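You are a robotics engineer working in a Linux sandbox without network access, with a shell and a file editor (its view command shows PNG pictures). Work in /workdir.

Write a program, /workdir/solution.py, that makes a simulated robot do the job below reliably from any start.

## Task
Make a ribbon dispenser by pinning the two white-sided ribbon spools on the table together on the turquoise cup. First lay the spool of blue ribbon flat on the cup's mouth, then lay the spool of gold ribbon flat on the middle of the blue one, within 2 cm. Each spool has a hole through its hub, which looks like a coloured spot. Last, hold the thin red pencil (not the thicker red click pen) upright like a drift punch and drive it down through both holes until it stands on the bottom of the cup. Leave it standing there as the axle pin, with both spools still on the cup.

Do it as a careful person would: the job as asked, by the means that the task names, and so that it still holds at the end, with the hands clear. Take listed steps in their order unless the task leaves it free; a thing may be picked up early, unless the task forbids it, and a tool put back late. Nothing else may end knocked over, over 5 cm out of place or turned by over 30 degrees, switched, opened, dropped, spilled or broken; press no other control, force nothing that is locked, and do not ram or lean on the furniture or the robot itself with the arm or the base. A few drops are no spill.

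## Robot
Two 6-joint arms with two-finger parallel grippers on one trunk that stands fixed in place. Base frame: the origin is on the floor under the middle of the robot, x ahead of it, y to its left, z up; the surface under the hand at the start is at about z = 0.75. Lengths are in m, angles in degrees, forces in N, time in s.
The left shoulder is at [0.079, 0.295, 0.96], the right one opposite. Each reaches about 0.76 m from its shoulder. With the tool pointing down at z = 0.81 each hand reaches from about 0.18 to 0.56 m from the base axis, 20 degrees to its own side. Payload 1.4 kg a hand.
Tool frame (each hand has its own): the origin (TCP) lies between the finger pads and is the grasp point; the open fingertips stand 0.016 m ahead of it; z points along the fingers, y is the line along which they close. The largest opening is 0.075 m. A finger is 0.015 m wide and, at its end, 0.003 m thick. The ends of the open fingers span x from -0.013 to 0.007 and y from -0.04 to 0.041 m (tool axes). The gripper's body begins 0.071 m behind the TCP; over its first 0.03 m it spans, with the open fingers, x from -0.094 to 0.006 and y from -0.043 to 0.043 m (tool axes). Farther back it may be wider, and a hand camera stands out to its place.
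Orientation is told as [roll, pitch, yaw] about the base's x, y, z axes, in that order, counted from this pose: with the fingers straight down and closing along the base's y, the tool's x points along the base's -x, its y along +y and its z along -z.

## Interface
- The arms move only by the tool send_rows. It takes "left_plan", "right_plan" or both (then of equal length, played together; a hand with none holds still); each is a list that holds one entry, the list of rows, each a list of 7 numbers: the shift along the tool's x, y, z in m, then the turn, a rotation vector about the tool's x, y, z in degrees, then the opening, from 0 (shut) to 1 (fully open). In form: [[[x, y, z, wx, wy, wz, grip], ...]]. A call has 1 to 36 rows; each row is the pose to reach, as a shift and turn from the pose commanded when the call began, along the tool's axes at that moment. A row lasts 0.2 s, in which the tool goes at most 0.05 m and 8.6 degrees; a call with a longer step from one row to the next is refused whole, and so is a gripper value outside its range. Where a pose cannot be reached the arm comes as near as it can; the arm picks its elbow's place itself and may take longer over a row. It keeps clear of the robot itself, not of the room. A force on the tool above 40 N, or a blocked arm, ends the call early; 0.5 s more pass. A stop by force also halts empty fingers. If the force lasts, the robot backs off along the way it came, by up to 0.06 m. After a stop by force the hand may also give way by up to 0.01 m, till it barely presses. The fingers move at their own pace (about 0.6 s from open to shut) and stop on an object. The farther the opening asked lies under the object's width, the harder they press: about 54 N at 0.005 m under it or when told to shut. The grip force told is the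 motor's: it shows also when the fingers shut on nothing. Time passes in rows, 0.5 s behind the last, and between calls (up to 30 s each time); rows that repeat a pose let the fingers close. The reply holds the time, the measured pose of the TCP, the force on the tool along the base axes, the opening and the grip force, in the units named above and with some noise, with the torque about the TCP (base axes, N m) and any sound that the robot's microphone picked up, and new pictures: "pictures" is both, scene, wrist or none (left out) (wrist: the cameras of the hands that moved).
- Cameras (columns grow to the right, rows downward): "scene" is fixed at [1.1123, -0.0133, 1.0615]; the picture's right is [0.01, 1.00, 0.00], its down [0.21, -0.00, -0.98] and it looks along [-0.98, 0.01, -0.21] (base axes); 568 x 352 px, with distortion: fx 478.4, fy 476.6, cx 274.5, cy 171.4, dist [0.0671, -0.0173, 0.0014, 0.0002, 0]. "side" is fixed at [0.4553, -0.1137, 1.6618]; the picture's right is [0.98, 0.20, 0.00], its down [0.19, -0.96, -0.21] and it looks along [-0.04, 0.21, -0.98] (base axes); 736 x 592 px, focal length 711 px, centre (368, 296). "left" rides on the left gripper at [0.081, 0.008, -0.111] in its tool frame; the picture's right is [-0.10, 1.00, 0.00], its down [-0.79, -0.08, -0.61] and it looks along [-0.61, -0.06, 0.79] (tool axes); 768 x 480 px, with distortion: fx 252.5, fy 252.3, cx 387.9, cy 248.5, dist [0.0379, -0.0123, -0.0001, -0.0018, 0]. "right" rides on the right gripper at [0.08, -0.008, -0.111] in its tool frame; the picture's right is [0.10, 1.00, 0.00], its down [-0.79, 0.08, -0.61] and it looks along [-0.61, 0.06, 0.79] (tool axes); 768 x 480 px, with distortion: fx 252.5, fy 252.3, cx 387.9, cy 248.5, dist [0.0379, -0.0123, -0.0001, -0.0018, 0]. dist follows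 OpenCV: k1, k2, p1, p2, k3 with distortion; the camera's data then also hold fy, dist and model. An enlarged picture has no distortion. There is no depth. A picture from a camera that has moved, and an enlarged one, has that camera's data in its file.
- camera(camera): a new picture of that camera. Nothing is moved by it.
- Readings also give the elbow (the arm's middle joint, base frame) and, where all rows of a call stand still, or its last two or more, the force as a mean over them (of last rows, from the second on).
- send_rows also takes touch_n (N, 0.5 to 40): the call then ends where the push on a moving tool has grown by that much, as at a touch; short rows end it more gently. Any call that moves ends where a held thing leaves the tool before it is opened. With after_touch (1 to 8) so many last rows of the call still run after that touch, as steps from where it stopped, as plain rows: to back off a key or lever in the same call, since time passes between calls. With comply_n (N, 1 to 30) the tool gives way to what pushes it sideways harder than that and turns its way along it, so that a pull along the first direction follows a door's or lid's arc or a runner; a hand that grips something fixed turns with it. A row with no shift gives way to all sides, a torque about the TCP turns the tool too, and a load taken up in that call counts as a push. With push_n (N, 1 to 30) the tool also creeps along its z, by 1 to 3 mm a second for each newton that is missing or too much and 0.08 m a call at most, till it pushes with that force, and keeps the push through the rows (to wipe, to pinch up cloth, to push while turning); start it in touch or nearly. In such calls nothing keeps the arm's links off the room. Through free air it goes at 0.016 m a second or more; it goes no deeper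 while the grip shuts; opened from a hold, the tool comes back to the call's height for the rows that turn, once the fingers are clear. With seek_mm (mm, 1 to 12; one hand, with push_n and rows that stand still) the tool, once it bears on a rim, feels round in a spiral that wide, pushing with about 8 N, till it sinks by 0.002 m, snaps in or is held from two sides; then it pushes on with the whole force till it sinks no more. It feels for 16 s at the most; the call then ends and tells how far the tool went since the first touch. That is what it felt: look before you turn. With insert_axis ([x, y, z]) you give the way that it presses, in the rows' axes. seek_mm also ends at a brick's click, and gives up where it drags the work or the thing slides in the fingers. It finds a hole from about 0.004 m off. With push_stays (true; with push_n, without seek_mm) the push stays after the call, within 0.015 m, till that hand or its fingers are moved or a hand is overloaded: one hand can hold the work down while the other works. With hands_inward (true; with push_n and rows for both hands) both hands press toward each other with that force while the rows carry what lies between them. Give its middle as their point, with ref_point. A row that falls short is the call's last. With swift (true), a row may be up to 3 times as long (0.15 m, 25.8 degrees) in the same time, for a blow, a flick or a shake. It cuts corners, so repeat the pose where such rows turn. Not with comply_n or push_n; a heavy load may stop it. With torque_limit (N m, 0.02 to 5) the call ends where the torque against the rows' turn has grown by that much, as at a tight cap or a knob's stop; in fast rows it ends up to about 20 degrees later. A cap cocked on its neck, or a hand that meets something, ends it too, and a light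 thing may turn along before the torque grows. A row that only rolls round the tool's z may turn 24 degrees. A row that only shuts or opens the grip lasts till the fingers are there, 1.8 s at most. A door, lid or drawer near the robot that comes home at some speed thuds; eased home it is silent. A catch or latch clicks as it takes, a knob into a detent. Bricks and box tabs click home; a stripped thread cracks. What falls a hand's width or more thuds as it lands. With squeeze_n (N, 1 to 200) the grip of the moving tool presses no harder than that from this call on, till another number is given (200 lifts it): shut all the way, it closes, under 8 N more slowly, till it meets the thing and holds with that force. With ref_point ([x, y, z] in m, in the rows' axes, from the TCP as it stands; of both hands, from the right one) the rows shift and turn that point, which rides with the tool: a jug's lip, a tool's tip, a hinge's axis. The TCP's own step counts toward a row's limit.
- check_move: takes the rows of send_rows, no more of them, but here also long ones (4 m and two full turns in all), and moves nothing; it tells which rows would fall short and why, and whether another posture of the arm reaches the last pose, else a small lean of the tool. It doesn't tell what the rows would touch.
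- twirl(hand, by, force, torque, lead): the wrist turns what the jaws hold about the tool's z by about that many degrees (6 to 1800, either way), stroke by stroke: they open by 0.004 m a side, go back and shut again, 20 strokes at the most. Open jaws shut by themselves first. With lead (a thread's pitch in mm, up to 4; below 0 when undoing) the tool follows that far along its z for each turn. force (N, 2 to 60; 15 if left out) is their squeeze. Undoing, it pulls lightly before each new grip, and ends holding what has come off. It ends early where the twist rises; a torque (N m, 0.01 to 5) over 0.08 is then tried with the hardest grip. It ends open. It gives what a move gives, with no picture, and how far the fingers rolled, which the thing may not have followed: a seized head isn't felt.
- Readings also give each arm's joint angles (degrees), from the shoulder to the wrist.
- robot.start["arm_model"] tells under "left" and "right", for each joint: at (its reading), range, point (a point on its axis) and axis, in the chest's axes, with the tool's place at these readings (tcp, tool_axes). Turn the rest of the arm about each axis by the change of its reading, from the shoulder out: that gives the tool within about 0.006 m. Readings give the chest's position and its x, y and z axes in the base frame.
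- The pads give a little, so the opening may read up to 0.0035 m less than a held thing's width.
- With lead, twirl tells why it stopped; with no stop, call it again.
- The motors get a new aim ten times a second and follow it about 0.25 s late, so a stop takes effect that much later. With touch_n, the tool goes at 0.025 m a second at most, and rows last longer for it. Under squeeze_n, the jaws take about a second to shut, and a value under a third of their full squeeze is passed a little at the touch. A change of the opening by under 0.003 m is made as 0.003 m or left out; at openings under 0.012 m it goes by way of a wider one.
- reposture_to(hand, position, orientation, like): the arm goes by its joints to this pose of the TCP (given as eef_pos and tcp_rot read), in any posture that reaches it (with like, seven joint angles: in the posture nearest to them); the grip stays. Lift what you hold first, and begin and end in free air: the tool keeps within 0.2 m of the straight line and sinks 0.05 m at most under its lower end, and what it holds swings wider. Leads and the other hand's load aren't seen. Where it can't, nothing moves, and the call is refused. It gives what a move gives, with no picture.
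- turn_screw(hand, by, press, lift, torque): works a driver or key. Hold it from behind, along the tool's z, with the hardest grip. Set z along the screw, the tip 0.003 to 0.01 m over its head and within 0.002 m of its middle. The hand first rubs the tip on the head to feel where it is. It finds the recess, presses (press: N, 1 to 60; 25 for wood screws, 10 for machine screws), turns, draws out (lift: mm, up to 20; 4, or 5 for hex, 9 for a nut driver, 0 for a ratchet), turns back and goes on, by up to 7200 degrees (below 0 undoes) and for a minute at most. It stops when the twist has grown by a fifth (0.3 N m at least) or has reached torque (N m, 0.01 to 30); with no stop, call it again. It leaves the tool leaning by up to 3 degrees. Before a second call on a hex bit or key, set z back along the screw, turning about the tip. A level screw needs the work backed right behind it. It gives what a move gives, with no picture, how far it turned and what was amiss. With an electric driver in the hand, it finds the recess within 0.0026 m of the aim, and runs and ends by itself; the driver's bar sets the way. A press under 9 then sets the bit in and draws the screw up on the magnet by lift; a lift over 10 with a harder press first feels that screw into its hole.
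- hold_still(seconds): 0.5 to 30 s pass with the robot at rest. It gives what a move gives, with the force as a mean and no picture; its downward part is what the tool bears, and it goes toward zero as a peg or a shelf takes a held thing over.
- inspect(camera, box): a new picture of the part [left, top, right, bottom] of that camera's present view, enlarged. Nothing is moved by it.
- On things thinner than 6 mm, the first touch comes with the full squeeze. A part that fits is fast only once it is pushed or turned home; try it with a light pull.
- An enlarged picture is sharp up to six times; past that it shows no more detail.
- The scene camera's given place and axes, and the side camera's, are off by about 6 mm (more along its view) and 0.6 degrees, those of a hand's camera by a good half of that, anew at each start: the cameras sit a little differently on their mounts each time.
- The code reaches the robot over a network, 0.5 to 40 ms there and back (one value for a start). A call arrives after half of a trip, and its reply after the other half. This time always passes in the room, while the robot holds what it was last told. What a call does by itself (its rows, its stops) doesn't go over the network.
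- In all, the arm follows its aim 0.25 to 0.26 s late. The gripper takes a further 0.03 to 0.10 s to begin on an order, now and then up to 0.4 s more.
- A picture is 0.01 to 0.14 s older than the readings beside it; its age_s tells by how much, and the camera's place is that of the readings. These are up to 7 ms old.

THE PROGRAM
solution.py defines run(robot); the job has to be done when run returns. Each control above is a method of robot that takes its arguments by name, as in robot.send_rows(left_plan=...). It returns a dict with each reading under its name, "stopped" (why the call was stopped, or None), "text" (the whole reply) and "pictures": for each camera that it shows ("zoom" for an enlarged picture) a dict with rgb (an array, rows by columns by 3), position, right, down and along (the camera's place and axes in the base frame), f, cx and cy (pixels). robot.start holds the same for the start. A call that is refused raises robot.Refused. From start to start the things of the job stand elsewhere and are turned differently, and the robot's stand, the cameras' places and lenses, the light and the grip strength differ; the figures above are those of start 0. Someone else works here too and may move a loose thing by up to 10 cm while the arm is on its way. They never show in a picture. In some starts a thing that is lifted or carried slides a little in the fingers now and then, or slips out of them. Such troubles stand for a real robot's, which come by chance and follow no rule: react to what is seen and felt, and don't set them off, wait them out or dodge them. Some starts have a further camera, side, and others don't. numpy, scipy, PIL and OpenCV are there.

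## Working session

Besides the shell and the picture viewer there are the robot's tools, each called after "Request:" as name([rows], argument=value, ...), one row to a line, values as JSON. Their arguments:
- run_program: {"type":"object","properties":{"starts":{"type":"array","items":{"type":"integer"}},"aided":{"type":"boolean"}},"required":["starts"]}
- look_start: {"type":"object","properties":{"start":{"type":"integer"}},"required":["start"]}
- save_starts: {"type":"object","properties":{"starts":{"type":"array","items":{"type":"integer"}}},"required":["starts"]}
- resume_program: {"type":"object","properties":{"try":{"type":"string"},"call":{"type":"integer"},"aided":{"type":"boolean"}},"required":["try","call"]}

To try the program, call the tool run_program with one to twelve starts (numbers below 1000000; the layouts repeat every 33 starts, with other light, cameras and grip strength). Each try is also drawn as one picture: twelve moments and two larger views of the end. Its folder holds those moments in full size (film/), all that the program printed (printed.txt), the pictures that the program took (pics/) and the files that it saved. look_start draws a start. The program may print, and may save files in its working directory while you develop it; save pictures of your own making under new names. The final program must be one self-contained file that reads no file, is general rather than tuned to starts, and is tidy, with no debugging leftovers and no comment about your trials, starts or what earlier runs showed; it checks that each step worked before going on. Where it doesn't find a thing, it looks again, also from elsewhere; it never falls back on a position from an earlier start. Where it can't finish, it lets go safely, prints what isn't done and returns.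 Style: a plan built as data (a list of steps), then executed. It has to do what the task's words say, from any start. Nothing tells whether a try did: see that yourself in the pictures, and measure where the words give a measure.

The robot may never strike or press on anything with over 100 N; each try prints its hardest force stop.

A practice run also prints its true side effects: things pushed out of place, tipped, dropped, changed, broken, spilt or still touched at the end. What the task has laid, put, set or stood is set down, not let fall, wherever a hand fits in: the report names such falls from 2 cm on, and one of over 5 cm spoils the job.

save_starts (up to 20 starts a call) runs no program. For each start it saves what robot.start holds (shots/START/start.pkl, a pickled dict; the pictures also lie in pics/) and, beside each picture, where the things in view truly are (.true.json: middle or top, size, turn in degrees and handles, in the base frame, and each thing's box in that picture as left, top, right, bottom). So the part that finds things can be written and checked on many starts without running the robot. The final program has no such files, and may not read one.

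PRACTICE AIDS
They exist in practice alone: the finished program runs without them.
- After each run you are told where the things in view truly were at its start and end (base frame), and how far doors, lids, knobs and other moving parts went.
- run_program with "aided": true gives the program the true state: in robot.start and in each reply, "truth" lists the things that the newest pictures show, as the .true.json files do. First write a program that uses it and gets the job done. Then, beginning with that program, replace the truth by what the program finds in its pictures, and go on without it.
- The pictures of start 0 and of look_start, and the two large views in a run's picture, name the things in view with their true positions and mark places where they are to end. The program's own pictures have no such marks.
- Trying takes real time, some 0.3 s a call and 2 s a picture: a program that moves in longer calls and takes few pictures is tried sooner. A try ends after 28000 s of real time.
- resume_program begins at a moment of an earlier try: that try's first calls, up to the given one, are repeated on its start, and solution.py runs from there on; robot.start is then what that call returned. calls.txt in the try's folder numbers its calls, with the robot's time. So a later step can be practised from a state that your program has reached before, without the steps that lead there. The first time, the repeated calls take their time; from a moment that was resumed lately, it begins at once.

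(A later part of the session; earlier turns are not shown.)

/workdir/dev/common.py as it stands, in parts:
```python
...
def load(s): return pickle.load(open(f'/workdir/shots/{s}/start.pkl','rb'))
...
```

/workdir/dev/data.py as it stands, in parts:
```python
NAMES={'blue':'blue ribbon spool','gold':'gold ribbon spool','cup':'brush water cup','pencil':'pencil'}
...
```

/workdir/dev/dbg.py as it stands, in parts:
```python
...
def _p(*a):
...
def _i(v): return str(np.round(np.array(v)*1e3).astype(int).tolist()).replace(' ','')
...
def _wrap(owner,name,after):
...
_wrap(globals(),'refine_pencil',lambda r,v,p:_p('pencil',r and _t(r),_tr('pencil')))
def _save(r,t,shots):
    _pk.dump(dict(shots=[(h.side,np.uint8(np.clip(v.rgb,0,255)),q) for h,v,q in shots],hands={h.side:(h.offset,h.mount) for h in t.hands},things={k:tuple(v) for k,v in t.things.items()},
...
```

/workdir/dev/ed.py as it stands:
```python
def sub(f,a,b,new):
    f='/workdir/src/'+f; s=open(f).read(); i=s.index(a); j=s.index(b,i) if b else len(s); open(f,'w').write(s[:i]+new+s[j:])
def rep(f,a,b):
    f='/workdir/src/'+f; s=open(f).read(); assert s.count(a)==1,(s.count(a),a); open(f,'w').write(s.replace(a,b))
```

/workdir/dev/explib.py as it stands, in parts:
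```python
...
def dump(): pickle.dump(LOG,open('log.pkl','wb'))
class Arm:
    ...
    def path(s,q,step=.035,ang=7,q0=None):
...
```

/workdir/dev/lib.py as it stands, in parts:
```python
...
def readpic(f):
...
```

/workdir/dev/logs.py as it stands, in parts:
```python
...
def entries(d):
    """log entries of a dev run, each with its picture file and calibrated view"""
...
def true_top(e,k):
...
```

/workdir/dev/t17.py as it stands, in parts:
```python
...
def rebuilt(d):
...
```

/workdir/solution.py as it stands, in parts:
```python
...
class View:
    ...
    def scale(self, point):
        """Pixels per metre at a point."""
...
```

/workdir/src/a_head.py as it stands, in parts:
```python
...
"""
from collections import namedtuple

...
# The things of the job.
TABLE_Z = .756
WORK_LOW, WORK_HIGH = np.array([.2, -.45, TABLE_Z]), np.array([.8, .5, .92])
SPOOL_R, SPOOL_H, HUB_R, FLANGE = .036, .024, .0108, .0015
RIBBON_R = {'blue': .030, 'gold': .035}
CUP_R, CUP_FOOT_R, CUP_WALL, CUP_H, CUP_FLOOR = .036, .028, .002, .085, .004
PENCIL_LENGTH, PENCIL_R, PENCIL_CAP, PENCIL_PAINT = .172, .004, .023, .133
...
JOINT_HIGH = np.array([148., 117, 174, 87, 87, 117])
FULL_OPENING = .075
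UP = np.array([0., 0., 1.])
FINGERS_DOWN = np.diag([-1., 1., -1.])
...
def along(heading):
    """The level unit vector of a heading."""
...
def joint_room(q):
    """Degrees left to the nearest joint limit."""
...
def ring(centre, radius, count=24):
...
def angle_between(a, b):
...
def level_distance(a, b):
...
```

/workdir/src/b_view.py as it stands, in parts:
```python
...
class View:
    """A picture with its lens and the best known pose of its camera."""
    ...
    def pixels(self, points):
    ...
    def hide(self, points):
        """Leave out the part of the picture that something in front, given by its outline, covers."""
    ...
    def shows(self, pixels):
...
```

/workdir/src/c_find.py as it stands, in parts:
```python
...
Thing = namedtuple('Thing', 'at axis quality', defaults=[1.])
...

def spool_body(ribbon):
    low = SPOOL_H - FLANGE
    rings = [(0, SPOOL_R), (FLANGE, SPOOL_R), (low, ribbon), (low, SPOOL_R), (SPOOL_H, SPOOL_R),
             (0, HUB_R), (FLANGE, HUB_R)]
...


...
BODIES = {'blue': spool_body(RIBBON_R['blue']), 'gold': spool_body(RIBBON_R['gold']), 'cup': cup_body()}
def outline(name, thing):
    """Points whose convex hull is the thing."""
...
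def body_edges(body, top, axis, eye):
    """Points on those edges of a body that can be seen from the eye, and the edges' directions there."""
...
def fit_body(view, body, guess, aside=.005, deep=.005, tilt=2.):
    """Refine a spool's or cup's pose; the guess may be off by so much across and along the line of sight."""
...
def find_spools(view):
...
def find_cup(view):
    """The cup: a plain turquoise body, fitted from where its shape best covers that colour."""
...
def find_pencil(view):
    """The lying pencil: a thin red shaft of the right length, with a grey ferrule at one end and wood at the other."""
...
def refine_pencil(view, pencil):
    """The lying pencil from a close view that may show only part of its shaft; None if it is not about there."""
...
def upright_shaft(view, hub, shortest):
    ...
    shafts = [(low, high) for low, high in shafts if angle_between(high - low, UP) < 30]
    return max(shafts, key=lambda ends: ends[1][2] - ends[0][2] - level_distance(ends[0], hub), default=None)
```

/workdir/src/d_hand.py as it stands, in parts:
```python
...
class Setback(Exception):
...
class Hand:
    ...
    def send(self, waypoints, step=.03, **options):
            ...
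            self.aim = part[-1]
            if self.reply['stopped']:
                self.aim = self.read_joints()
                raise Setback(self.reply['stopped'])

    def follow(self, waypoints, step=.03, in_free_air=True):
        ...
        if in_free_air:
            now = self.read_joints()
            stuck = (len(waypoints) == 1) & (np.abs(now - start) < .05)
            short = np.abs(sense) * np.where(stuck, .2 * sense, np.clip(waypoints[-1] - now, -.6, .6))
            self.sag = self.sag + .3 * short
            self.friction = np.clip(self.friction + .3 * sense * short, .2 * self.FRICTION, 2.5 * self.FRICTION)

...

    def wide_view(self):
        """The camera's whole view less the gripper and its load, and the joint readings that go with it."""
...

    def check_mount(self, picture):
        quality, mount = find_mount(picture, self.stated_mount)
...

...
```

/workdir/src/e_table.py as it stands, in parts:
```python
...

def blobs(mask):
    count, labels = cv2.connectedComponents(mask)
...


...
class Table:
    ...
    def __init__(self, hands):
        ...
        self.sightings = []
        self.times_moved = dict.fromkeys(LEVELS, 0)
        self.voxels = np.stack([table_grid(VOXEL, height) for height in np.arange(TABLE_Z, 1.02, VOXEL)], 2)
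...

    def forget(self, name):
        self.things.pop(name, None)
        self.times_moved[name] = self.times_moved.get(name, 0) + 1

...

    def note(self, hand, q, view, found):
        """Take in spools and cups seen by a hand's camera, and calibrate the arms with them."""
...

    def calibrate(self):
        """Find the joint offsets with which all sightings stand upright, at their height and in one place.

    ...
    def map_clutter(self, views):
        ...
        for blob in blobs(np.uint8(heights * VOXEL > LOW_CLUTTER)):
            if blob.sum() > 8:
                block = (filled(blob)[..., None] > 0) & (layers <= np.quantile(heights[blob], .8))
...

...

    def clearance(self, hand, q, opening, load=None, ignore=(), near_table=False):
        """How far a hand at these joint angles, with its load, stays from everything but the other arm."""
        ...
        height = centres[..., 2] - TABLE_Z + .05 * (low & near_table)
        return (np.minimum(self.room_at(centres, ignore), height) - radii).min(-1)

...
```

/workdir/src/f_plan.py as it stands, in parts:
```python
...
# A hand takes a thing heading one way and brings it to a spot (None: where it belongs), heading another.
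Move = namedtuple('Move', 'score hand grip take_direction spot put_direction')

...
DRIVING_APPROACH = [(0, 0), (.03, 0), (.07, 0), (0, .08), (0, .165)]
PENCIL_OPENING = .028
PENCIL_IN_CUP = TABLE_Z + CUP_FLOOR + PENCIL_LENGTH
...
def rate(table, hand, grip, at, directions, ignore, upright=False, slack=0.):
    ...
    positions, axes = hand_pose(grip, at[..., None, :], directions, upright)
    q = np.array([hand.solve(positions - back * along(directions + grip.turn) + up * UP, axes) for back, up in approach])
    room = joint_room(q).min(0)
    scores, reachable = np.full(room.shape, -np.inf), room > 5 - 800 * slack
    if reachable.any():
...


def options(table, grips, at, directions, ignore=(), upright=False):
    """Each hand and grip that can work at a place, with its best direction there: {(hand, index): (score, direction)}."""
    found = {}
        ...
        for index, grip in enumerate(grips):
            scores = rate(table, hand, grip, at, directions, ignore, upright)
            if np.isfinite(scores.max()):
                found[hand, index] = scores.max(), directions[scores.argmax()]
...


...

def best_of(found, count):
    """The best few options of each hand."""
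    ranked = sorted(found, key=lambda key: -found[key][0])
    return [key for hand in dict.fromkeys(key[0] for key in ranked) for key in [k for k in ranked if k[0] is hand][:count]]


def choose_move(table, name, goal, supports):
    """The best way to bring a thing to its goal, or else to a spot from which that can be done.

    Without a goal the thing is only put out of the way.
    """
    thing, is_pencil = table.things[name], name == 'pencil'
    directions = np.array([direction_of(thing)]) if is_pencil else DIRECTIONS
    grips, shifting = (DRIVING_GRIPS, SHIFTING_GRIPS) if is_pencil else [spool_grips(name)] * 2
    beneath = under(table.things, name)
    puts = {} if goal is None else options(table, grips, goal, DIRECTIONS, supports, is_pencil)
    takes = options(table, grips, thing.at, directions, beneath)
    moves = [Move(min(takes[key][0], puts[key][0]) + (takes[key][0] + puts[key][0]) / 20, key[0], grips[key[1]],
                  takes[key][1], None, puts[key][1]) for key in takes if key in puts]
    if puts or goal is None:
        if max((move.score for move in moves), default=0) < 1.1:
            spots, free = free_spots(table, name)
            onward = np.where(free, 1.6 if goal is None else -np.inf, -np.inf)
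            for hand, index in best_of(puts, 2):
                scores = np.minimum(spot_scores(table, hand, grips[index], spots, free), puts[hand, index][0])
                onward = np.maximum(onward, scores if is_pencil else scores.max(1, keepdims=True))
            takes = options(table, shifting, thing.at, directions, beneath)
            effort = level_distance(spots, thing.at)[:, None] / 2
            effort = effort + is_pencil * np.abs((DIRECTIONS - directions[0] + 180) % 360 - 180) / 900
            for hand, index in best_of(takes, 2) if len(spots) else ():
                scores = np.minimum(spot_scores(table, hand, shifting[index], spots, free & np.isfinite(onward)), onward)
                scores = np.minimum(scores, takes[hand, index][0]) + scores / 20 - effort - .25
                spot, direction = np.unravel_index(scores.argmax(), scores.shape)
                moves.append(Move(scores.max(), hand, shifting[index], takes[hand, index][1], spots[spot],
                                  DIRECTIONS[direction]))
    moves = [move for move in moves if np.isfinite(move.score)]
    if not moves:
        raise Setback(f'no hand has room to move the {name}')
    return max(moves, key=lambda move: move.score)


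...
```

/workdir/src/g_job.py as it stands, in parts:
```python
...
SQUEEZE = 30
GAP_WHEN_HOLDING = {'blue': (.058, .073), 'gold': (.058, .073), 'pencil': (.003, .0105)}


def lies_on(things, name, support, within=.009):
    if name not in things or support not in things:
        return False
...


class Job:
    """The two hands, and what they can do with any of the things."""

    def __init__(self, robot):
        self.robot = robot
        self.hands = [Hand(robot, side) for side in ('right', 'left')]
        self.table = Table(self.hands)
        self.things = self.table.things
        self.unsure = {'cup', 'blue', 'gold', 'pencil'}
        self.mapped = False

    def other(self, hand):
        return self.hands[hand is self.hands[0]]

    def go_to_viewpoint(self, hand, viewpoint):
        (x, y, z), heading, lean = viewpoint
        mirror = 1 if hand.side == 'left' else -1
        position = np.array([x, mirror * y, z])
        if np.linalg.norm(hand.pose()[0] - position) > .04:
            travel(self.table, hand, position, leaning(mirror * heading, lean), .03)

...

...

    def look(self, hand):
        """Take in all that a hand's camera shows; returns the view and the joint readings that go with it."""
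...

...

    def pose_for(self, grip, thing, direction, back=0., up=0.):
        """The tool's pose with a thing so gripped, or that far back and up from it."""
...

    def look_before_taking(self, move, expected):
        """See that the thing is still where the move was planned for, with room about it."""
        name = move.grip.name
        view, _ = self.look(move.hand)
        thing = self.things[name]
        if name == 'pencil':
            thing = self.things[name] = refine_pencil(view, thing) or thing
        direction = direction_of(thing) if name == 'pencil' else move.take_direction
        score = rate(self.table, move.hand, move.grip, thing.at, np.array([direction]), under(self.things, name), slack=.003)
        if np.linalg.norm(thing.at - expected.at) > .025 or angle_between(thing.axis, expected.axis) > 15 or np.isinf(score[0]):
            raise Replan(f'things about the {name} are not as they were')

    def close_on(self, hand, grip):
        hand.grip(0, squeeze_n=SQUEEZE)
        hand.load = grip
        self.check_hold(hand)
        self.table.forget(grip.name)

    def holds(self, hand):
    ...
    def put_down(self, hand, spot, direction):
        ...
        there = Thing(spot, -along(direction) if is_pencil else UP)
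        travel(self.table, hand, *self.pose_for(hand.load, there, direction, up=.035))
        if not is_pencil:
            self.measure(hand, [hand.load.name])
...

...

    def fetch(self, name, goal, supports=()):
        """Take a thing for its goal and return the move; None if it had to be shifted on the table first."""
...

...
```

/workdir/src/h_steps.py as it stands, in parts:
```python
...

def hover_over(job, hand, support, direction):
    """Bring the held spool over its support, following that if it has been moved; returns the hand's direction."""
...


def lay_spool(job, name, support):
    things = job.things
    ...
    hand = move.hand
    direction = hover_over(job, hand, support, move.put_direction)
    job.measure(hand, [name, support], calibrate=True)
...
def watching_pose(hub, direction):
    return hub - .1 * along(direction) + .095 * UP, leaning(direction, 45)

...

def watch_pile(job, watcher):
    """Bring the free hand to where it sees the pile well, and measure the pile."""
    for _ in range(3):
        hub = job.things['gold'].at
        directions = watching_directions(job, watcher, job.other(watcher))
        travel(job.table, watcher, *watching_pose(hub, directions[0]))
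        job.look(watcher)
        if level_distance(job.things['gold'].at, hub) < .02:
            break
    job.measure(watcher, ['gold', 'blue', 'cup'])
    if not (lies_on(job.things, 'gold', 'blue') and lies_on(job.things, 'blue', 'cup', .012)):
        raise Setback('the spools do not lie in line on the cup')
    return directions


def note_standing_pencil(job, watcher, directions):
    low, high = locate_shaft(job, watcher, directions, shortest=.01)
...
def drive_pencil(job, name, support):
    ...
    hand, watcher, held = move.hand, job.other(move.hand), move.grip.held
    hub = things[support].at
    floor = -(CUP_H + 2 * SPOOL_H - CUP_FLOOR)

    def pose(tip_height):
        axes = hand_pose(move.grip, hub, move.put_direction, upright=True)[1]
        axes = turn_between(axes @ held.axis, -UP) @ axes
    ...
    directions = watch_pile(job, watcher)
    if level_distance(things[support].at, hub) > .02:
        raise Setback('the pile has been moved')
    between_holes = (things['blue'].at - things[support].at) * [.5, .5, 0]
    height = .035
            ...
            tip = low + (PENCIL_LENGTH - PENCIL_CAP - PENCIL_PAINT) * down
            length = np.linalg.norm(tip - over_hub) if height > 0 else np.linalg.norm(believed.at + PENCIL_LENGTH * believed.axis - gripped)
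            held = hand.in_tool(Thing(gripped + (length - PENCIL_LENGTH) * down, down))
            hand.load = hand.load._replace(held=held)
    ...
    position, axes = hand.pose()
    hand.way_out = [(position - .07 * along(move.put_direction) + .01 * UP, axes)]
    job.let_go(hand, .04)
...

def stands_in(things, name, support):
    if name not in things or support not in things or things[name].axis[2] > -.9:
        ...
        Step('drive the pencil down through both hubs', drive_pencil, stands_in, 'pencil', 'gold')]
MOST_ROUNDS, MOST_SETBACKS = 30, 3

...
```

View /workdir/view/b.png

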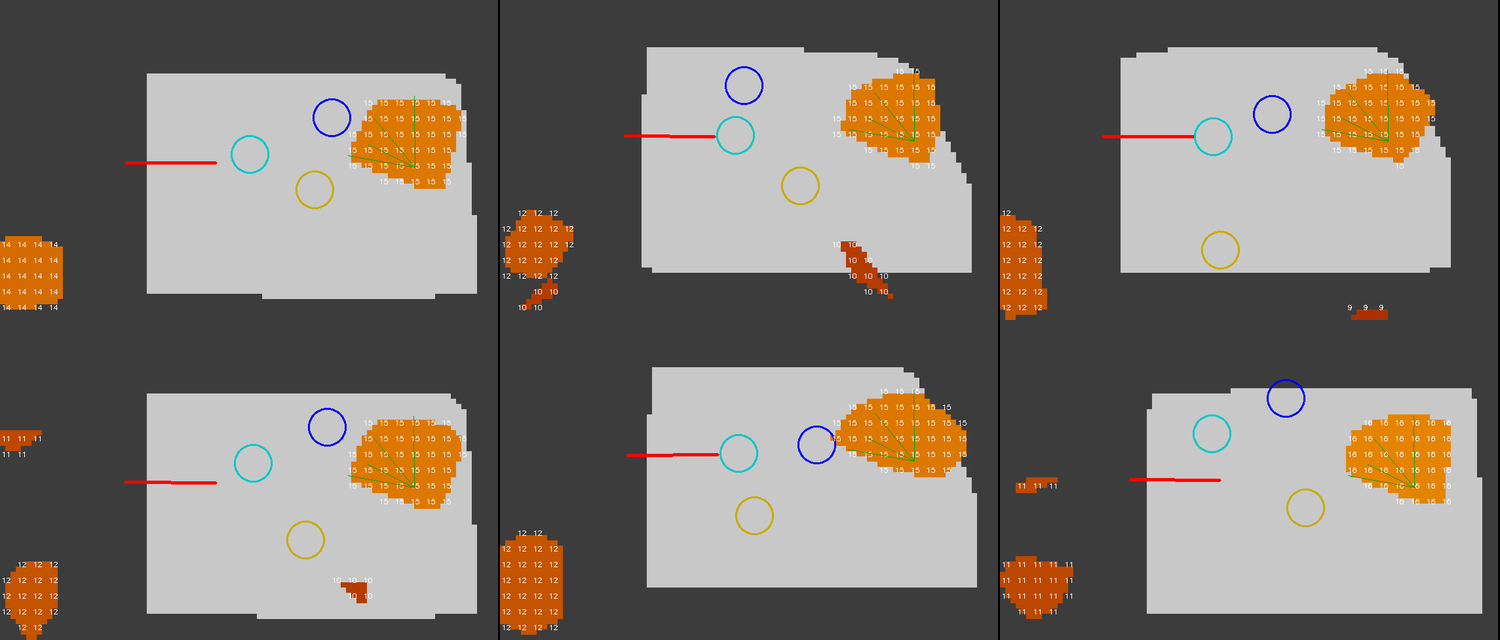

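```bash
cd /workdir; cat > /tmp/p1.py <<'E'
exec(open('/workdir/dev/ed.py').read())
rep('e_table.py','blob.sum() > 8','blob.sum() > 25')
rep('e_table.py','''    def clearance(self, hand''','''    def shown(self, view, name, thing):
        """The share of its edges that a view should show of a spool or the cup at this place."""
        points = body_edges(BODIES[name], thing.at, thing.axis, view.origin)[0][::4]
        in_front = self.room_at(np.linspace(points, view.origin, 30)[1:], [name, *piled_with(self.things, name)]) < 0
        return np.mean(view.shows(view.pixels(points)) & ~in_front.any(0))

    def clearance(self, hand''')
rep('e_table.py','''        return (np.minimum(self.room_at(centres, ignore), height) - radii).min(-1)''','''        to_beam = np.maximum(centres[..., 0] - BEAM_FRONT, centres[..., 2] - BEAM_TOP)
        return (np.min([self.room_at(centres, ignore), height, to_beam], 0) - radii).min(-1)''')
rep('a_head.py','FULL_OPENING = .075','FULL_OPENING = .075\nBEAM_FRONT, BEAM_TOP = .17, .91')
E
python3 /tmp/p1.py
cat > dev/t18.py <<'E'
# prior fits on logged wide pictures: true place vs. displaced belief
import sys; __argv=sys.argv; sys.argv=sys.argv[:1]
exec(open('/workdir/dev/t17.py').read()); exec(open('/workdir/dev/logs.py').read())
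rng=np.random.default_rng(1); rows=[]
for d in sorted(glob.glob(__argv[1])):
    s,S,job=rebuilt(d); H={h.side:h for h in job.hands}
    for i,e in enumerate(entries(d)):
        if e['zoom'] or i<6: continue
        v=View(readpic(e['file']),e['cam']); p,A=e['pose']
        for part in [*finger_outline(e['gap']),np.array([(x, y, -.066) for x in (-.4, .006) for y in (-.07, .07)])]: v.hide(p+part@A.T)
        if e['load']: h=Thing(*e['load'][1]); v.hide(outline(e['load'][0],Thing(p+A@h.at,A@h.axis)))
        job.things.clear()
        job.things.update({k:Thing(*t) for k,t in e['things'].items()})
        sighted={**find_cup(v),**find_spools(v)}
        for k in ('gold','blue','cup'):
            if k not in job.things or k not in e['truth'] or any(k in under(job.things,o) for o in ('gold','blue')): continue
            kn=job.things[k]; true=level_distance(kn.at,true_top(e,k))<.025 and e['truth'][k].get('tilt',0)<5
            sh=job.table.shown(v,k,kn)
            if true and sh>.3:
                f=fit_body(v,BODIES[k],kn,.006,.008,1.5); g=sighted.get(k)
                rows.append(('T',k,sh,f.quality,np.linalg.norm(f.at-kn.at)*1e3,angle_between(f.axis,UP),g.quality if g else 0,np.linalg.norm(g.at-f.at)*1e3 if g else 0,bool(e['load']),os.path.basename(d),os.path.basename(e['file'])))
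            for _ in range(3*true):
                b=kn._replace(at=kn.at+rng.uniform(.04,.1)*along(rng.uniform(0,360)))
                sh=job.table.shown(v,k,b)
                if sh>.3:
                    f=fit_body(v,BODIES[k],b,.006,.008,1.5)
                    rows.append(('F',k,sh,f.quality,np.linalg.norm(f.at-b.at)*1e3,angle_between(f.axis,UP),0,0,bool(e['load']),os.path.basename(d),os.path.basename(e['file'])))
for k in ('cup','blue','gold'):
  for t in 'TF':
    for lo,hi in((.3,.6),(.6,1.1)):
      q=[r[3] for r in rows if r[0]==t and r[1]==k and lo<r[2]<=hi]
      if q: print(k,t,lo,len(q),np.quantile(q,[0,.1,.5,.9,1]))
for r in rows:
    if r[0]=='T' and (r[3]<.62 or r[7]>10 or r[4]>12) or r[0]=='F' and r[3]>.52: print(*[('%.2f'%x if isinstance(x,float) else x) for x in map(lambda x: float(x) if isinstance(x,np.floating) else x,r)])
print('hover',[(r[1],round(float(r[2]),2),round(float(r[3]),2)) for r in rows if r[0]=='T' and r[8] and r[2]<.9])
E
python3 dev/t18.py 'runs/014_start*'
```

```text
cup T 0.3 4 [0.86 0.86 0.88 0.89 0.9 ]
cup T 0.6 27 [0.71 0.76 0.82 0.85 0.86]
cup F 0.3 22 [0.12 0.17 0.31 0.4  0.57]
cup F 0.6 65 [0.13 0.16 0.25 0.52 0.87]
blue T 0.3 7 [0.79 0.8  0.81 0.87 0.9 ]
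blue T 0.6 61 [0.41 0.71 0.78 0.87 0.9 ]
blue F 0.3 31 [0.   0.13 0.22 0.34 0.69]
blue F 0.6 155 [0.08 0.13 0.17 0.28 0.54]
gold T 0.3 11 [0.57 0.62 0.82 0.87 0.88]
gold T 0.6 67 [0.64 0.69 0.76 0.83 0.87]
gold F 0.3 48 [0.   0.11 0.21 0.42 0.46]
gold F 0.6 171 [0.08 0.13 0.2  0.33 0.52]
F cup 1.00 0.70 48.04 1.22 0 0 False 014_start0 020_left.png
F cup 0.78 0.87 49.92 1.17 0 0 False 014_start0 023_left.png
F cup 0.88 0.80 40.86 1.39 0 0 False 014_start2 022_right.png
F cup 1.00 0.56 21.15 1.89 0 0 False 014_start2 024_right.png
T gold 0.85 0.70 13.97 1.58 0.70 1.26 False 014_start2 070_right.png
T gold 0.37 0.57 10.26 1.60 0.57 9.95 False 014_start2 079_right.png
T gold 0.64 0.72 20.69 2.42 0.72 5.64 False 014_start2 158_right.png
T gold 0.47 0.83 13.92 1.46 0.86 7.71 False 014_start2 165_left.png
T gold 0.47 0.84 12.20 2.02 0.85 6.61 False 014_start2 184_left.png
T gold 0.96 0.78 24.91 3.69 0 0 False 014_start3 021_left.png
T gold 0.73 0.80 23.56 3.03 0 0 False 014_start3 023_left.png
F cup 0.86 0.80 46.95 1.23 0 0 False 014_start4 024_left.png
F cup 0.88 0.54 61.29 0.93 0 0 False 014_start4 024_left.png
T blue 1.00 0.41 5.44 12.75 0.75 4.16 False 014_start4 150_left.png
F cup 0.51 0.57 19.17 1.04 0 0 False 014_start5 030_left.png
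F blue 0.48 0.69 17.97 0.67 0 0 False 014_start5 059_left.png
F blue 0.69 0.54 18.46 6.16 0 0 False 014_start5 059_left.png
T gold 0.62 0.82 22.91 4.56 0 0 False 014_start6 022_right.png
T cup 0.52 0.86 3.86 0.89 0.65 90.61 False 014_start6 024_right.png
T gold 0.65 0.83 32.22 2.73 0.85 13.88 False 014_start6 056_right.png
T blue 1.00 0.79 14.07 2.05 0.79 5.04 False 014_start6 056_right.png
T gold 0.48 0.88 12.02 0.40 0.89 4.00 False 014_start6 065_left.png
T gold 0.88 0.82 14.97 2.12 0.82 1.86 False 014_start6 074_right.png
T blue 0.37 0.81 9.24 1.20 0.61 62.89 False 014_start6 088_left.png
T gold 0.77 0.85 22.97 3.07 0.85 6.02 False 014_start6 096_right.png
T gold 1.00 0.82 17.21 2.18 0.82 3.99 False 014_start6 113_right.png
T gold 1.00 0.76 12.32 2.93 0.77 2.31 False 014_start6 118_right.png
T gold 0.73 0.84 22.29 2.71 0.85 5.83 False 014_start6 134_right.png
T blue 1.00 0.80 12.52 1.22 0.80 0.41 False 014_start6 134_right.png
T blue 1.00 0.78 12.48 0.32 0.78 0.02 False 014_start6 136_right.png
T gold 1.00 0.80 15.31 2.08 0.80 1.98 False 014_start6 150_right.png
hover [('cup', 0.81, 0.83), ('blue', 0.8, 0.69), ('cup', 0.83, 0.76), ('cup', 0.79, 0.82), ('blue', 0.84, 0.72), ('blue', 0.81, 0.71), ('cup', 0.83, 0.79), ('gold', 0.67, 0.64)]
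```

```bash
cd /workdir; grep -h measure runs/014_start[0345]/trace.txt runs/013*/trace.txt | grep -o 'q[01]\.[0-9]*' | sort | uniq -c | head -12 | tr '\n' ' '
cat > /tmp/p1.py <<'E'
exec(open('/workdir/dev/ed.py').read())
# ---- hand
rep('d_hand.py','''            if self.reply['stopped']:
                self.aim = self.read_joints()
                raise Setback(self.reply['stopped'])
''','''            if self.reply['stopped'] or 'out of reach' in self.reply['text']:
                self.aim = self.read_joints() + self.sag
                raise Setback(self.reply['stopped'] or f'the {self.side} hand fell short')
''')
rep('d_hand.py','''            now = self.read_joints()
            stuck =''','''            now = self.read_joints()
            if np.linalg.norm(self.pose(now)[0] - self.pose(waypoints[-1])[0]) > .03:
                raise Setback(f'the {self.side} hand is held back')
            stuck =''')
sub('d_hand.py','    def wide_view(self)','    def check_mount(','''    def view(self, around=None):
        """What the camera shows beside the gripper, and the joint readings that go with it."""
        picture, q = self.take(around)
        if around is None and self.opening == FULL_OPENING:
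            self.check_mount(picture)
        view, (position, axes) = View(picture, self.camera_pose(q)), self.pose(q)
        rail = np.array([(x, y, -.066) for x in (-.4, .006) for y in (-.07, .07)])
        for part in [*finger_outline(self.gap() - .003), rail]:
            view.hide(position + part @ axes.T)
        return view, q

''')
# ---- table
sub('e_table.py','    def note(self','    def calibrate(','''    def slack(self, hand):
        """A factor on all tolerances while an arm is barely calibrated."""
        return 1 if sum(sighting.side == hand.side for sighting in self.sightings) >= 4 else 3

    def in_order(self, hand, name, thing):
        """Whether a spool or the cup was seen upright and at one of its usual heights."""
        return (abs(nearest_level(name, thing) - thing.at[2]) < .012 * self.slack(hand)
                and angle_between(thing.axis, UP) < 4 * self.slack(hand))

    def note(self, hand, q, view, found):
        """Take in spools and cups seen by a hand's camera, and calibrate the arms with them."""
        local = {name: thing._replace(at=(thing.at - view.origin) @ view.axes, axis=thing.axis @ view.axes)
                 for name, thing in found.items()}
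        sightings = []
        for name, thing in found.items():
            if name in self.things and level_distance(thing.at, self.things[name].at) > .025 * self.slack(hand):
                for moved in [name, *piled_with(self.things, name)]:
                    self.times_moved[moved] += 1
            if self.in_order(hand, name, thing) and thing.quality > GOOD_FIT:
                sightings.append(Sighting(hand.side, q, (name, self.times_moved[name]), local[name].at,
                                          local[name].axis, nearest_level(name, thing), 1 / view.scale(thing.at)))
        self.sightings += sightings
        self.calibrate()
        view.origin, view.axes = hand.camera_pose(q)
        self.update({name: thing._replace(at=view.origin + view.axes @ thing.at, axis=view.axes @ thing.axis)
                     for name, thing in local.items()})

''')
rep('e_table.py','def blobs(mask):','''def nearest_level(name, thing):
    return LEVELS[name][np.abs(LEVELS[name] - thing.at[2]).argmin()]


def blobs(mask):''')
rep('c_find.py','''

def spool_body(''','''GOOD_FIT = .62


def spool_body(''')
# ---- plan
rep('f_plan.py','''def options(table, grips, at, directions, ignore=(), upright=False):
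    """Each hand and grip that can work at a place, with its best direction there: {(hand, index): (score, direction)}."""''',
'''def options(table, grips, at, directions, ignore, slack, upright=False):
    """The hands and grips that can work at a place, as {(hand, index of the grip): (score, best direction)}."""''')
rep('f_plan.py','scores = rate(table, hand, grip, at, directions, ignore, upright)\n','scores = rate(table, hand, grip, at, directions, ignore, upright, slack)\n')
sub('f_plan.py','def best_of(',None,'''def best_of(found, count):
    """The best few options of each hand."""
    ranked = sorted(found, key=lambda key: -found[key][0])
    return [key for index, key in enumerate(ranked) if sum(other[0] is key[0] for other in ranked[:index]) < count]


def relay_moves(table, name, takes, grips, onward_options):
    """Moves to a free spot from which one of the onward (score, hand, grip) can carry on; any spot if there is none."""
    thing, is_pencil = table.things[name], name == 'pencil'
    spots, free = free_spots(table, name)
    onward = np.where(free & (not onward_options), 1.6, -np.inf)
    for score, hand, grip in onward_options:
        scores = np.minimum(spot_scores(table, hand, grip, spots, free), score)
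        onward = np.maximum(onward, scores if is_pencil else scores.max(1, keepdims=True))
    effort = level_distance(spots, thing.at)[:, None] / 2
    effort = effort + is_pencil * np.abs((DIRECTIONS - direction_of(thing) + 180) % 360 - 180) / 900
    for hand, index in best_of(takes, 2) if len(spots) else ():
        take_score, take_direction = takes[hand, index]
        scores = np.minimum(spot_scores(table, hand, grips[index], spots, free & np.isfinite(onward)), onward)
        scores = np.minimum(scores, take_score) + scores / 20 - effort - .25
        spot, direction = np.unravel_index(scores.argmax(), scores.shape)
        yield Move(scores.max(), hand, grips[index], take_direction, spots[spot], DIRECTIONS[direction])


def choose_move(table, name, goal, supports):
    """The best way to bring a thing to its goal, or else to a spot from which that can be done.

    Without a goal the thing is only put out of the way.
    """
    thing, is_pencil = table.things[name], name == 'pencil'
    directions = np.array([direction_of(thing)]) if is_pencil else DIRECTIONS
    grips, shifting = (DRIVING_GRIPS, SHIFTING_GRIPS) if is_pencil else [spool_grips(name)] * 2
    beneath = under(table.things, name)
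    for slack in SLACKS:
        puts = {} if goal is None else options(table, grips, goal, DIRECTIONS, supports, slack, is_pencil)
        takes = options(table, grips, thing.at, directions, beneath, slack)
        moves = [Move(min(takes[key][0], puts[key][0]) + (takes[key][0] + puts[key][0]) / 20, key[0], grips[key[1]],
                      takes[key][1], None, puts[key][1]) for key in takes if key in puts]
        if (puts or goal is None) and max((move.score for move in moves), default=0) < 1.1:
            onward = [(puts[hand, index][0], hand, grips[index]) for hand, index in best_of(puts, 2)]
            takes = options(table, shifting, thing.at, directions, beneath, slack)
            moves += relay_moves(table, name, takes, shifting, onward)
        moves = [move for move in moves if np.isfinite(move.score)]
        if moves:
            return max(moves, key=lambda move: move.score)._replace(slack=slack)
    raise Setback(f'no hand has room to move the {name}')


def travel(table, hand, position, axes, step=.02):
    """Go to a pose by the shortest of some paths that keeps clear of everything and crosses above the cup's height."""
    start, goal = hand.read_joints(), hand.solve(position, axes)
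    if joint_room(goal) < 0:
        raise Setback(f'the {hand.side} hand cannot reach there')

    def raised(q, height, inward):
        at, turn = hand.pose(q)
        at = at + max(height - at[2], 0) * UP - inward * along(q[0])
        return [q for q in [hand.solve(at, turn)] if joint_room(q) > 1]

    paths = [[goal]]
    for height in (.85, .88, .91, .94, .98, 1.02, 1.08):
        for inward in (0, .07):
            up, down = raised(start, height, inward), raised(goal, height, inward)
            paths += [up + [goal], down + [goal], up + down + [goal]]

    def cost(path):
        q = np.concatenate([np.linspace(a, b, 9) for a, b in zip([start, *path], path)])
        clear = np.minimum(table.clearance(hand, q, hand.gap(), hand.load), table.between_arms(hand, q) - .01)
        crowding = max(min(.03, clear[0], clear[-1]) - clear.min() - .002, 0)
        steps = np.diff(hand.pose(q)[0], axis=0)
        centres, radii, _ = hand.balls(q[1:], hand.gap(), hand.load)
        dip = np.maximum(TABLE_Z + CUP_H + .015 - (centres[..., 2] - radii).min(1), 0)
        length = np.linalg.norm(steps, axis=1).sum() + 100 * dip @ np.linalg.norm(steps[:, :2], axis=1)
        return length + .02 * len(path) + 40 * crowding, clear.min() - min(0, clear[0], clear[-1])

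    costs = [cost(path) for path in paths]
    best = min(range(len(paths)), key=costs.__getitem__)
    if costs[best][1] < -.004:
        raise Setback(f'no clear way for the {hand.side} hand')
    hand.follow(paths[best], step)


''')
rep('f_plan.py',"Move = namedtuple('Move', 'score hand grip take_direction spot put_direction')","Move = namedtuple('Move', 'score hand grip take_direction spot put_direction slack', defaults=[0.])")
rep('f_plan.py',"PENCIL_OPENING = .028","# Where no grip keeps the usual distances, they are lessened by these.\nSLACKS = (0, .004, .012)\nPENCIL_OPENING = .028")
rep('f_plan.py',"room > 5 - 800 * slack","room > max(5 - 800 * slack, 1.5)")
rep('f_plan.py','''    q = np.array([hand.solve(positions - back * along(directions + grip.turn) + up * UP, axes) for back, up in approach])
''','''    ahead = along(directions + grip.turn)
    q = np.array([hand.solve(positions - back * ahead + up * UP, axes) for back, up in approach])
''')
# ---- job
sub('g_job.py','def lies_on(','    def other(','''

class Job:
    """The two hands, and what they can do with any of the things."""

    def __init__(self, robot):
        self.robot = robot
        self.hands = [Hand(robot, side) for side in ('right', 'left')]
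        self.table = Table(self.hands)
        self.things = self.table.things
        self.unsure = set(NAMES)
        self.times_missed = Counter()
        self.cup_in_scene = None
        self.mapped = False
        self.move = None

    def held(self):
        return {hand.load.name for hand in self.hands if hand.load}

'''[1:])
rep('g_job.py',"GAP_WHEN_HOLDING = {'blue': (.058, .073), 'gold': (.058, .073), 'pencil': (.003, .0105)}\n\n\n\n","GAP_WHEN_HOLDING = {'blue': (.058, .073), 'gold': (.058, .073), 'pencil': (.003, .0105)}\n\n\n")
rep('a_head.py','from collections import namedtuple','from collections import Counter, namedtuple')
rep('a_head.py','TABLE_Z = .756',"NAMES = ('cup', 'blue', 'gold', 'pencil')\nTABLE_Z = .756")
rep('e_table.py',"self.times_moved = dict.fromkeys(LEVELS, 0)","self.times_moved = Counter()")
rep('e_table.py',"self.times_moved[name] = self.times_moved.get(name, 0) + 1","self.times_moved[name] += 1")
sub('g_job.py','    def look(self','    def pose_for(','''    def recognise(self, hand, view, name, sighted):
        """A spool or the cup in a view, about where it was or else where it was sighted beyond doubt; or None."""
        fits = []
        if name in self.things and self.table.shown(view, name, self.things[name]) > .35:
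            fits.append(fit_body(view, BODIES[name], self.things[name], .006, .008, 1.5))
        if sighted and self.table.shown(view, name, sighted) > .7:
            if name in self.unsure or sighted.quality > .66 and self.table.in_order(hand, name, sighted):
                fits.append(sighted)
        return max((fit for fit in fits if fit.quality > GOOD_FIT), key=lambda fit: fit.quality, default=None)

    def look(self, hand):
        """Take in all that a hand's camera shows.

        Returns the view, the joint readings that go with it, and the names of what should show in it but does not.
        """
        view, q = hand.view()
        if hand.load:
            view.hide(outline(hand.load.name, hand.in_world(hand.load.held)))
        sighted, found, missing, passed = {**find_cup(view), **find_spools(view)}, {}, set(), self.held()
        for name in ('gold', 'blue', 'cup'):
            if name in passed:
                continue
            thing, known = self.recognise(hand, view, name, sighted.get(name)), self.things.get(name)
            if thing:
                if name != 'cup' and (not known or abs(thing.at[2] - known.at[2]) > .018 * self.table.slack(hand)):
                    self.assume_pile(name, thing)
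                found[name] = thing
                self.unsure -= {name, *under(self.things, name)}
            elif known and self.table.shown(view, name, known) > .6:
                missing.add(name)
            if name not in self.unsure:
                passed.update(under(self.things, name))
        self.table.note(hand, q, view, found)
        pencil = {} if 'pencil' in self.held() else find_pencil(view)
        if not pencil and 'pencil' in self.unsure and 'gold' in found and under(self.things, 'gold'):
            pencil = find_standing_pencil(view, self.things['gold'].at)
        self.things.update(pencil)
        self.unsure -= set(pencil)
        return view, q, missing

    def assume_pile(self, name, top):
        """A spool up on the cup hides what is under it: that is taken to be in line until it is measured."""
        height = top.at[2] - TABLE_Z - CUP_H
        pile = [name, *(spool for spool in RIBBON_R if spool != name and height > 1.5 * SPOOL_H), 'cup']
        for index, each in enumerate(pile if height > .005 else [name]):
            self.table.forget(each)
            self.things[each] = Thing(top.at - index * SPOOL_H * UP, UP, 0)

    def scene_view(self):
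        return View(self.robot.camera(camera='scene')['pictures']['scene'])

    def cup_has_left(self):
        """Whether the scene camera shows the cup in a new place, and another one than is believed."""
        cup = find_cup(self.scene_view()).get('cup')
        if not cup or cup.quality < .72 or 'cup' not in self.things:
            return False
        before, self.cup_in_scene = self.cup_in_scene, cup
        is_new = not before or level_distance(cup.at, before.at) > .02
        return is_new and level_distance(cup.at, self.things['cup'].at) > .03

    def check(self, hand):
        """Look again, for somebody may have moved something; returns the view."""
        view, _, missing = self.look(hand)
        self.doubt(missing | ({'cup', *piled_with(self.things, 'cup')} if self.cup_has_left() else set()))
        return view

    def doubt(self, names):
        """Call for a search for things that are not in their place, unless that has been a false alarm before."""
        self.times_missed.update(names)
        self.unsure |= {name for name in names if self.times_missed[name] <= 2}
        if self.unsure:
            raise Replan('looking again for: ' + ', '.join(sorted(self.unsure)))

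    def survey(self):
        """Look from one viewpoint after the other until everything is found."""
        shots = []
        for viewpoints in (VIEWPOINTS, FURTHER_VIEWPOINTS):
            for hand in sorted(self.hands, key=lambda hand: hand.load is not None):
                for viewpoint in viewpoints:
                    if self.unsure or not self.mapped:
                        self.park(self.other(hand))
                        self.go_to_viewpoint(hand, viewpoint)
                        shots.append((hand, *self.look(hand)[:2]))
            if not self.mapped:
                for hand, view, q in shots:
                    view.origin, view.axes = hand.camera_pose(q)
                self.table.map_clutter([(view, .007) for _, view, _ in shots] + [(self.scene_view(), .018)])
                self.mapped = True
        while self.unsure:
            self.table.forget(self.unsure.pop())

    def measure(self, hand, names, calibrate=False):
        """Measure spools or the cup, the topmost first, in one enlarged picture."""
        held = hand.load and hand.load.name
        guesses = {name: hand.in_world(hand.load.held) if name == held else self.things[name] for name in names}
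        view, q = hand.view(np.concatenate([outline(name, guess) + shift for name, guess in guesses.items()
                                            for shift in ring(0, .006, 4)]))
        found = {}
        for name, guess in guesses.items():
            found[name] = fit_body(view, BODIES[name], guess, .004, .007, 1.5)
            if found[name].quality < .42:
                raise Setback(f'the {name} is not where it should be')
            view.hide(outline(name, found[name]))
        if held in found:
            hand.load = hand.load._replace(held=hand.in_tool(found.pop(held)))
        if calibrate:
            self.table.note(hand, q, view, found)
        else:
            self.table.update(found)

''')
sub('g_job.py','    def look_before_taking(','    def close_on(','''    def look_before_taking(self, move, expected):
        """See that the thing is still where the move was planned for, with room about it."""
        name, direction = move.grip.name, move.take_direction
        view = self.check(move.hand)
        thing = self.things[name]
        if name == 'pencil':
            refined = refine_pencil(view, thing)
            if not refined:
                self.doubt({name})
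            thing = self.things[name] = refined or thing
            direction = direction_of(thing)
        score, = rate(self.table, move.hand, move.grip, thing.at, np.array([direction]), under(self.things, name),
                      slack=move.slack + .003)
        in_place = np.linalg.norm(thing.at - expected.at) < .025 and angle_between(thing.axis, expected.axis) < 15
        if not in_place or np.isinf(score):
            raise Replan(f'things about the {name} are not as they were')

''')
rep('g_job.py','''        travel(self.table, hand, *self.pose_for(hand.load, there, direction, up=.035))
        if not is_pencil:''','''        travel(self.table, hand, *self.pose_for(hand.load, there, direction, up=.035))
        if not is_pencil:''')
sub('g_job.py','    def fetch(self',None,'''    def empty_hands(self):
        for hand in self.hands:
            if hand.load:
                self.park(self.other(hand))
                self.put_anywhere(hand)

    def fetch(self, name, goal, supports=()):
        """Take a thing for its goal and return the move; None if something had to be put down on the table first."""
        if self.held():
            if self.held() == {name} and goal is not None and self.move.spot is None:
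                self.park(self.other(self.move.hand))
                return self.move
            self.empty_hands()
            return None
        move = self.move = choose_move(self.table, name, goal, supports)
        self.take(move)
        if move.spot is None:
            return move
        self.put_down(move.hand, move.spot, move.put_direction)
        return None

    def recover(self):
        """After a setback: back off, look for everything anew and free the hands."""
        for hand in self.hands:
            if hand.opening == 0 and not self.holds(hand):
                hand.load = None
                hand.grip(FULL_OPENING)
            self.back_off(hand)
        self.unsure = set(NAMES) - self.held()
        self.survey()
        self.empty_hands()


''')
rep('c_find.py','''    return max(shafts, key=lambda ends: ends[1][2] - ends[0][2] - level_distance(ends[0], hub), default=None)
''','''    return max(shafts, key=lambda ends: ends[1][2] - ends[0][2] - level_distance(ends[0], hub), default=None)


def find_standing_pencil(view, hub):
    shaft = upright_shaft(view, hub, .01)
    if shaft is None or np.linalg.norm(shaft[0] - hub) > .02:
        return {}
    return {'pencil': Thing(shaft[1] + PENCIL_CAP * UP, -UP)}
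''')
# ---- steps
sub('h_steps.py','def hover_over(','def lay_spool(','''def choose_direction(job, hand, goal, supports):
    """The hand's best direction for bringing what it holds to a goal."""
    upright = hand.load.name == 'pencil'
    for slack in SLACKS:
        scores = rate(job.table, hand, job.move.grip, goal, DIRECTIONS, supports, upright, slack)
        if np.isfinite(scores).any():
            return DIRECTIONS[(scores + .1 * (DIRECTIONS == job.move.put_direction)).argmax()]
    raise Setback(f'no room to bring the {hand.load.name} to its place')


def hover_over(job, hand, support):
    """Bring the held spool over its support and see that this is still there; returns the hand's direction."""
    goal = job.things[support].at + SPOOL_H * UP
    direction = choose_direction(job, hand, goal, ('cup', support))
    travel(job.table, hand, *job.pose_for(hand.load, Thing(goal, UP), direction, up=.035))
    job.check_hold(hand)
    job.check(hand)
    if level_distance(job.things[support].at, goal) > .02:
        raise Replan(f'the {support} is not where it was')
    return direction


''')
rep('h_steps.py','direction = hover_over(job, hand, support, move.put_direction)','direction = hover_over(job, hand, support)')
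sub('h_steps.py','def watch_pile(','def note_standing_pencil(','''def watch_pile(job, watcher):
    """Bring the free hand to where it sees the pile well, and measure the pile."""
    hub = job.things['gold'].at
    directions = watching_directions(job, watcher, job.other(watcher))
    travel(job.table, watcher, *watching_pose(hub, directions[0]))
    job.check(watcher)
    if level_distance(job.things['gold'].at, hub) > .02:
        raise Replan('the pile is not where it was')
    job.measure(watcher, ['gold', 'blue', 'cup'])
    if not (lies_on(job.things, 'gold', 'blue') and lies_on(job.things, 'blue', 'cup')):
        raise Setback('the spools do not lie in line on the cup')
    return directions


''')
rep('h_steps.py','''    hub = things[support].at
    floor = -(CUP_H + 2 * SPOOL_H - CUP_FLOOR)
''','''    hub = things[support].at
    direction = choose_direction(job, hand, np.r_[hub[:2], PENCIL_IN_CUP], ())
    floor = -(CUP_H + 2 * SPOOL_H - CUP_FLOOR)
''')
rep('h_steps.py','hand_pose(move.grip, hub, move.put_direction, upright=True)','hand_pose(move.grip, hub, direction, upright=True)')
rep('h_steps.py','''    if level_distance(things[support].at, hub) > .02:
        raise Setback('the pile has been moved')
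''','')
rep('h_steps.py','along(move.put_direction)','along(direction)')
rep('h_steps.py','''            length = np.linalg.norm(tip - over_hub) if height > 0 else np.linalg.norm(believed.at + PENCIL_LENGTH * believed.axis - gripped)
''','''            length = np.linalg.norm(tip - over_hub) if height > 0 else PENCIL_LENGTH - PENCIL_CAP
''')
rep('h_steps.py','def stands_in(','''def lies_on(things, name, support):
    """Whether a spool lies flat on its support, and until it is pinned also near enough its middle for that."""
    if name not in things or support not in things:
        return False
    spool, base = things[name], things[support]
    within = .018 if stands_in(things, 'pencil', 'gold') else .014 if support == 'cup' else .009
    return (level_distance(spool.at, base.at) < within and abs(spool.at[2] - base.at[2] - SPOOL_H) < .008
            and angle_between(spool.axis, UP) < 6)


def stands_in(''')
sub('h_steps.py','MOST_ROUNDS, MOST',None,'''MOST_ROUNDS, MOST_SETBACKS = 40, 4


def run(robot):
    job = Job(robot)

    def steps_left():
        return [step for step in PLAN if not step.is_done(job.things, step.thing, step.support)]

    setbacks, upset = 0, False
    for _ in range(MOST_ROUNDS):
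        try:
            if upset:
                job.recover()
                upset = False
            job.survey()
            if not steps_left() or setbacks >= MOST_SETBACKS:
                break
            step = steps_left()[0]
            if not {step.thing, step.support} <= {*job.things, *job.held()}:
                raise Setback(f'cannot find all that is needed to {step.title}')
            step.action(job, step.thing, step.support)
        except Replan as change:
            print(change)
        except (Setback, robot.Refused) as trouble:
            print(trouble)
            setbacks, upset = setbacks + 1, True
            if setbacks > MOST_SETBACKS + 1:
                break
    for clear_away in (job.empty_hands, *(partial(job.park, hand) for hand in job.hands)):
        try:
            clear_away()
        except (Setback, robot.Refused) as trouble:
            print(trouble)
    for step in steps_left():
        print('Not done:', step.title)
''')
rep('a_head.py','from collections import Counter, namedtuple','from collections import Counter, namedtuple\nfrom functools import partial')
s=open('/workdir/dev/dbg.py').read()
a=s.index('def _save(')
s=s[:a]+'''_S=[]
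_wrap(Job,'look',lambda r,j,h:_S.append((h.side,np.uint8(np.clip(r[0].rgb,0,255)),r[1])) if not j.mapped else r[2] and _p('  missing',*r[2]))
_wrap(Job,'cup_has_left',lambda r,j:r and _p('  cup has left',_i(j.cup_in_scene.at)))
def _save(r,t,views):
    _pk.dump(dict(shots=_S,hands={h.side:(h.offset,h.mount) for h in t.hands},things={k:tuple(v) for k,v in t.things.items()},scene=dict(t.hands[0].robot.start['pictures']['scene'],rgb=np.uint8(views[-1][0].rgb)),
      lens={h.side:{k:v for k,v in h.robot.start['pictures'][h.side].items() if k!='rgb'} for h in t.hands},clutter=t.to_clutter,mat=t.mat),open('survey.pkl','wb'))
_wrap(Table,'map_clutter',_save)
'''
open('/workdir/dev/dbg.py','w').write(s)
E
python3 /tmp/p1.py && ./mk.sh && python3 -m pyflakes solution.py 2>&1 | head; python3 dev/t9.py 0 11 | cut -c1-100; awk 'length>120' src/*.py
```

```text
      3 q0.56       2 q0.57       1 q0.60       4 q0.61       2 q0.62       3 q0.63       2 q0.64       3 q0.65       6 q0.66       7 q0.67       2 q0.68       4 q0.69 
python3.13: No module named pyflakes
0 {'blue': [416, 178], 'gold': [555, 146], 'cup': [488, 23], 'pencil': [501, -34]}
    blue 1.71 right lean 38 turn 0 take 60 spot None put 40.0 0.2s
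    gold 0.97 left lean 20 turn 0 take 30 spot None put -30.0 1.8s
11 {'blue': [430, 32], 'gold': [660, 17], 'cup': [630, -110], 'pencil': [551, -84]}
    blue 1.69 right lean 38 turn 0 take 70 spot None put 20.0 0.1s
    gold 0.99 left lean 44 turn 0 take -30 spot [0.62 0.03] put -30.0 1.3s
    gold 1.54 right lean 44 turn 0 take 20 spot None put 20.0 0.1s
    pencil -0.31 right lean 45 turn 0 take 90 spot [ 0.5  -0.06] put 80.0 0.6s
```

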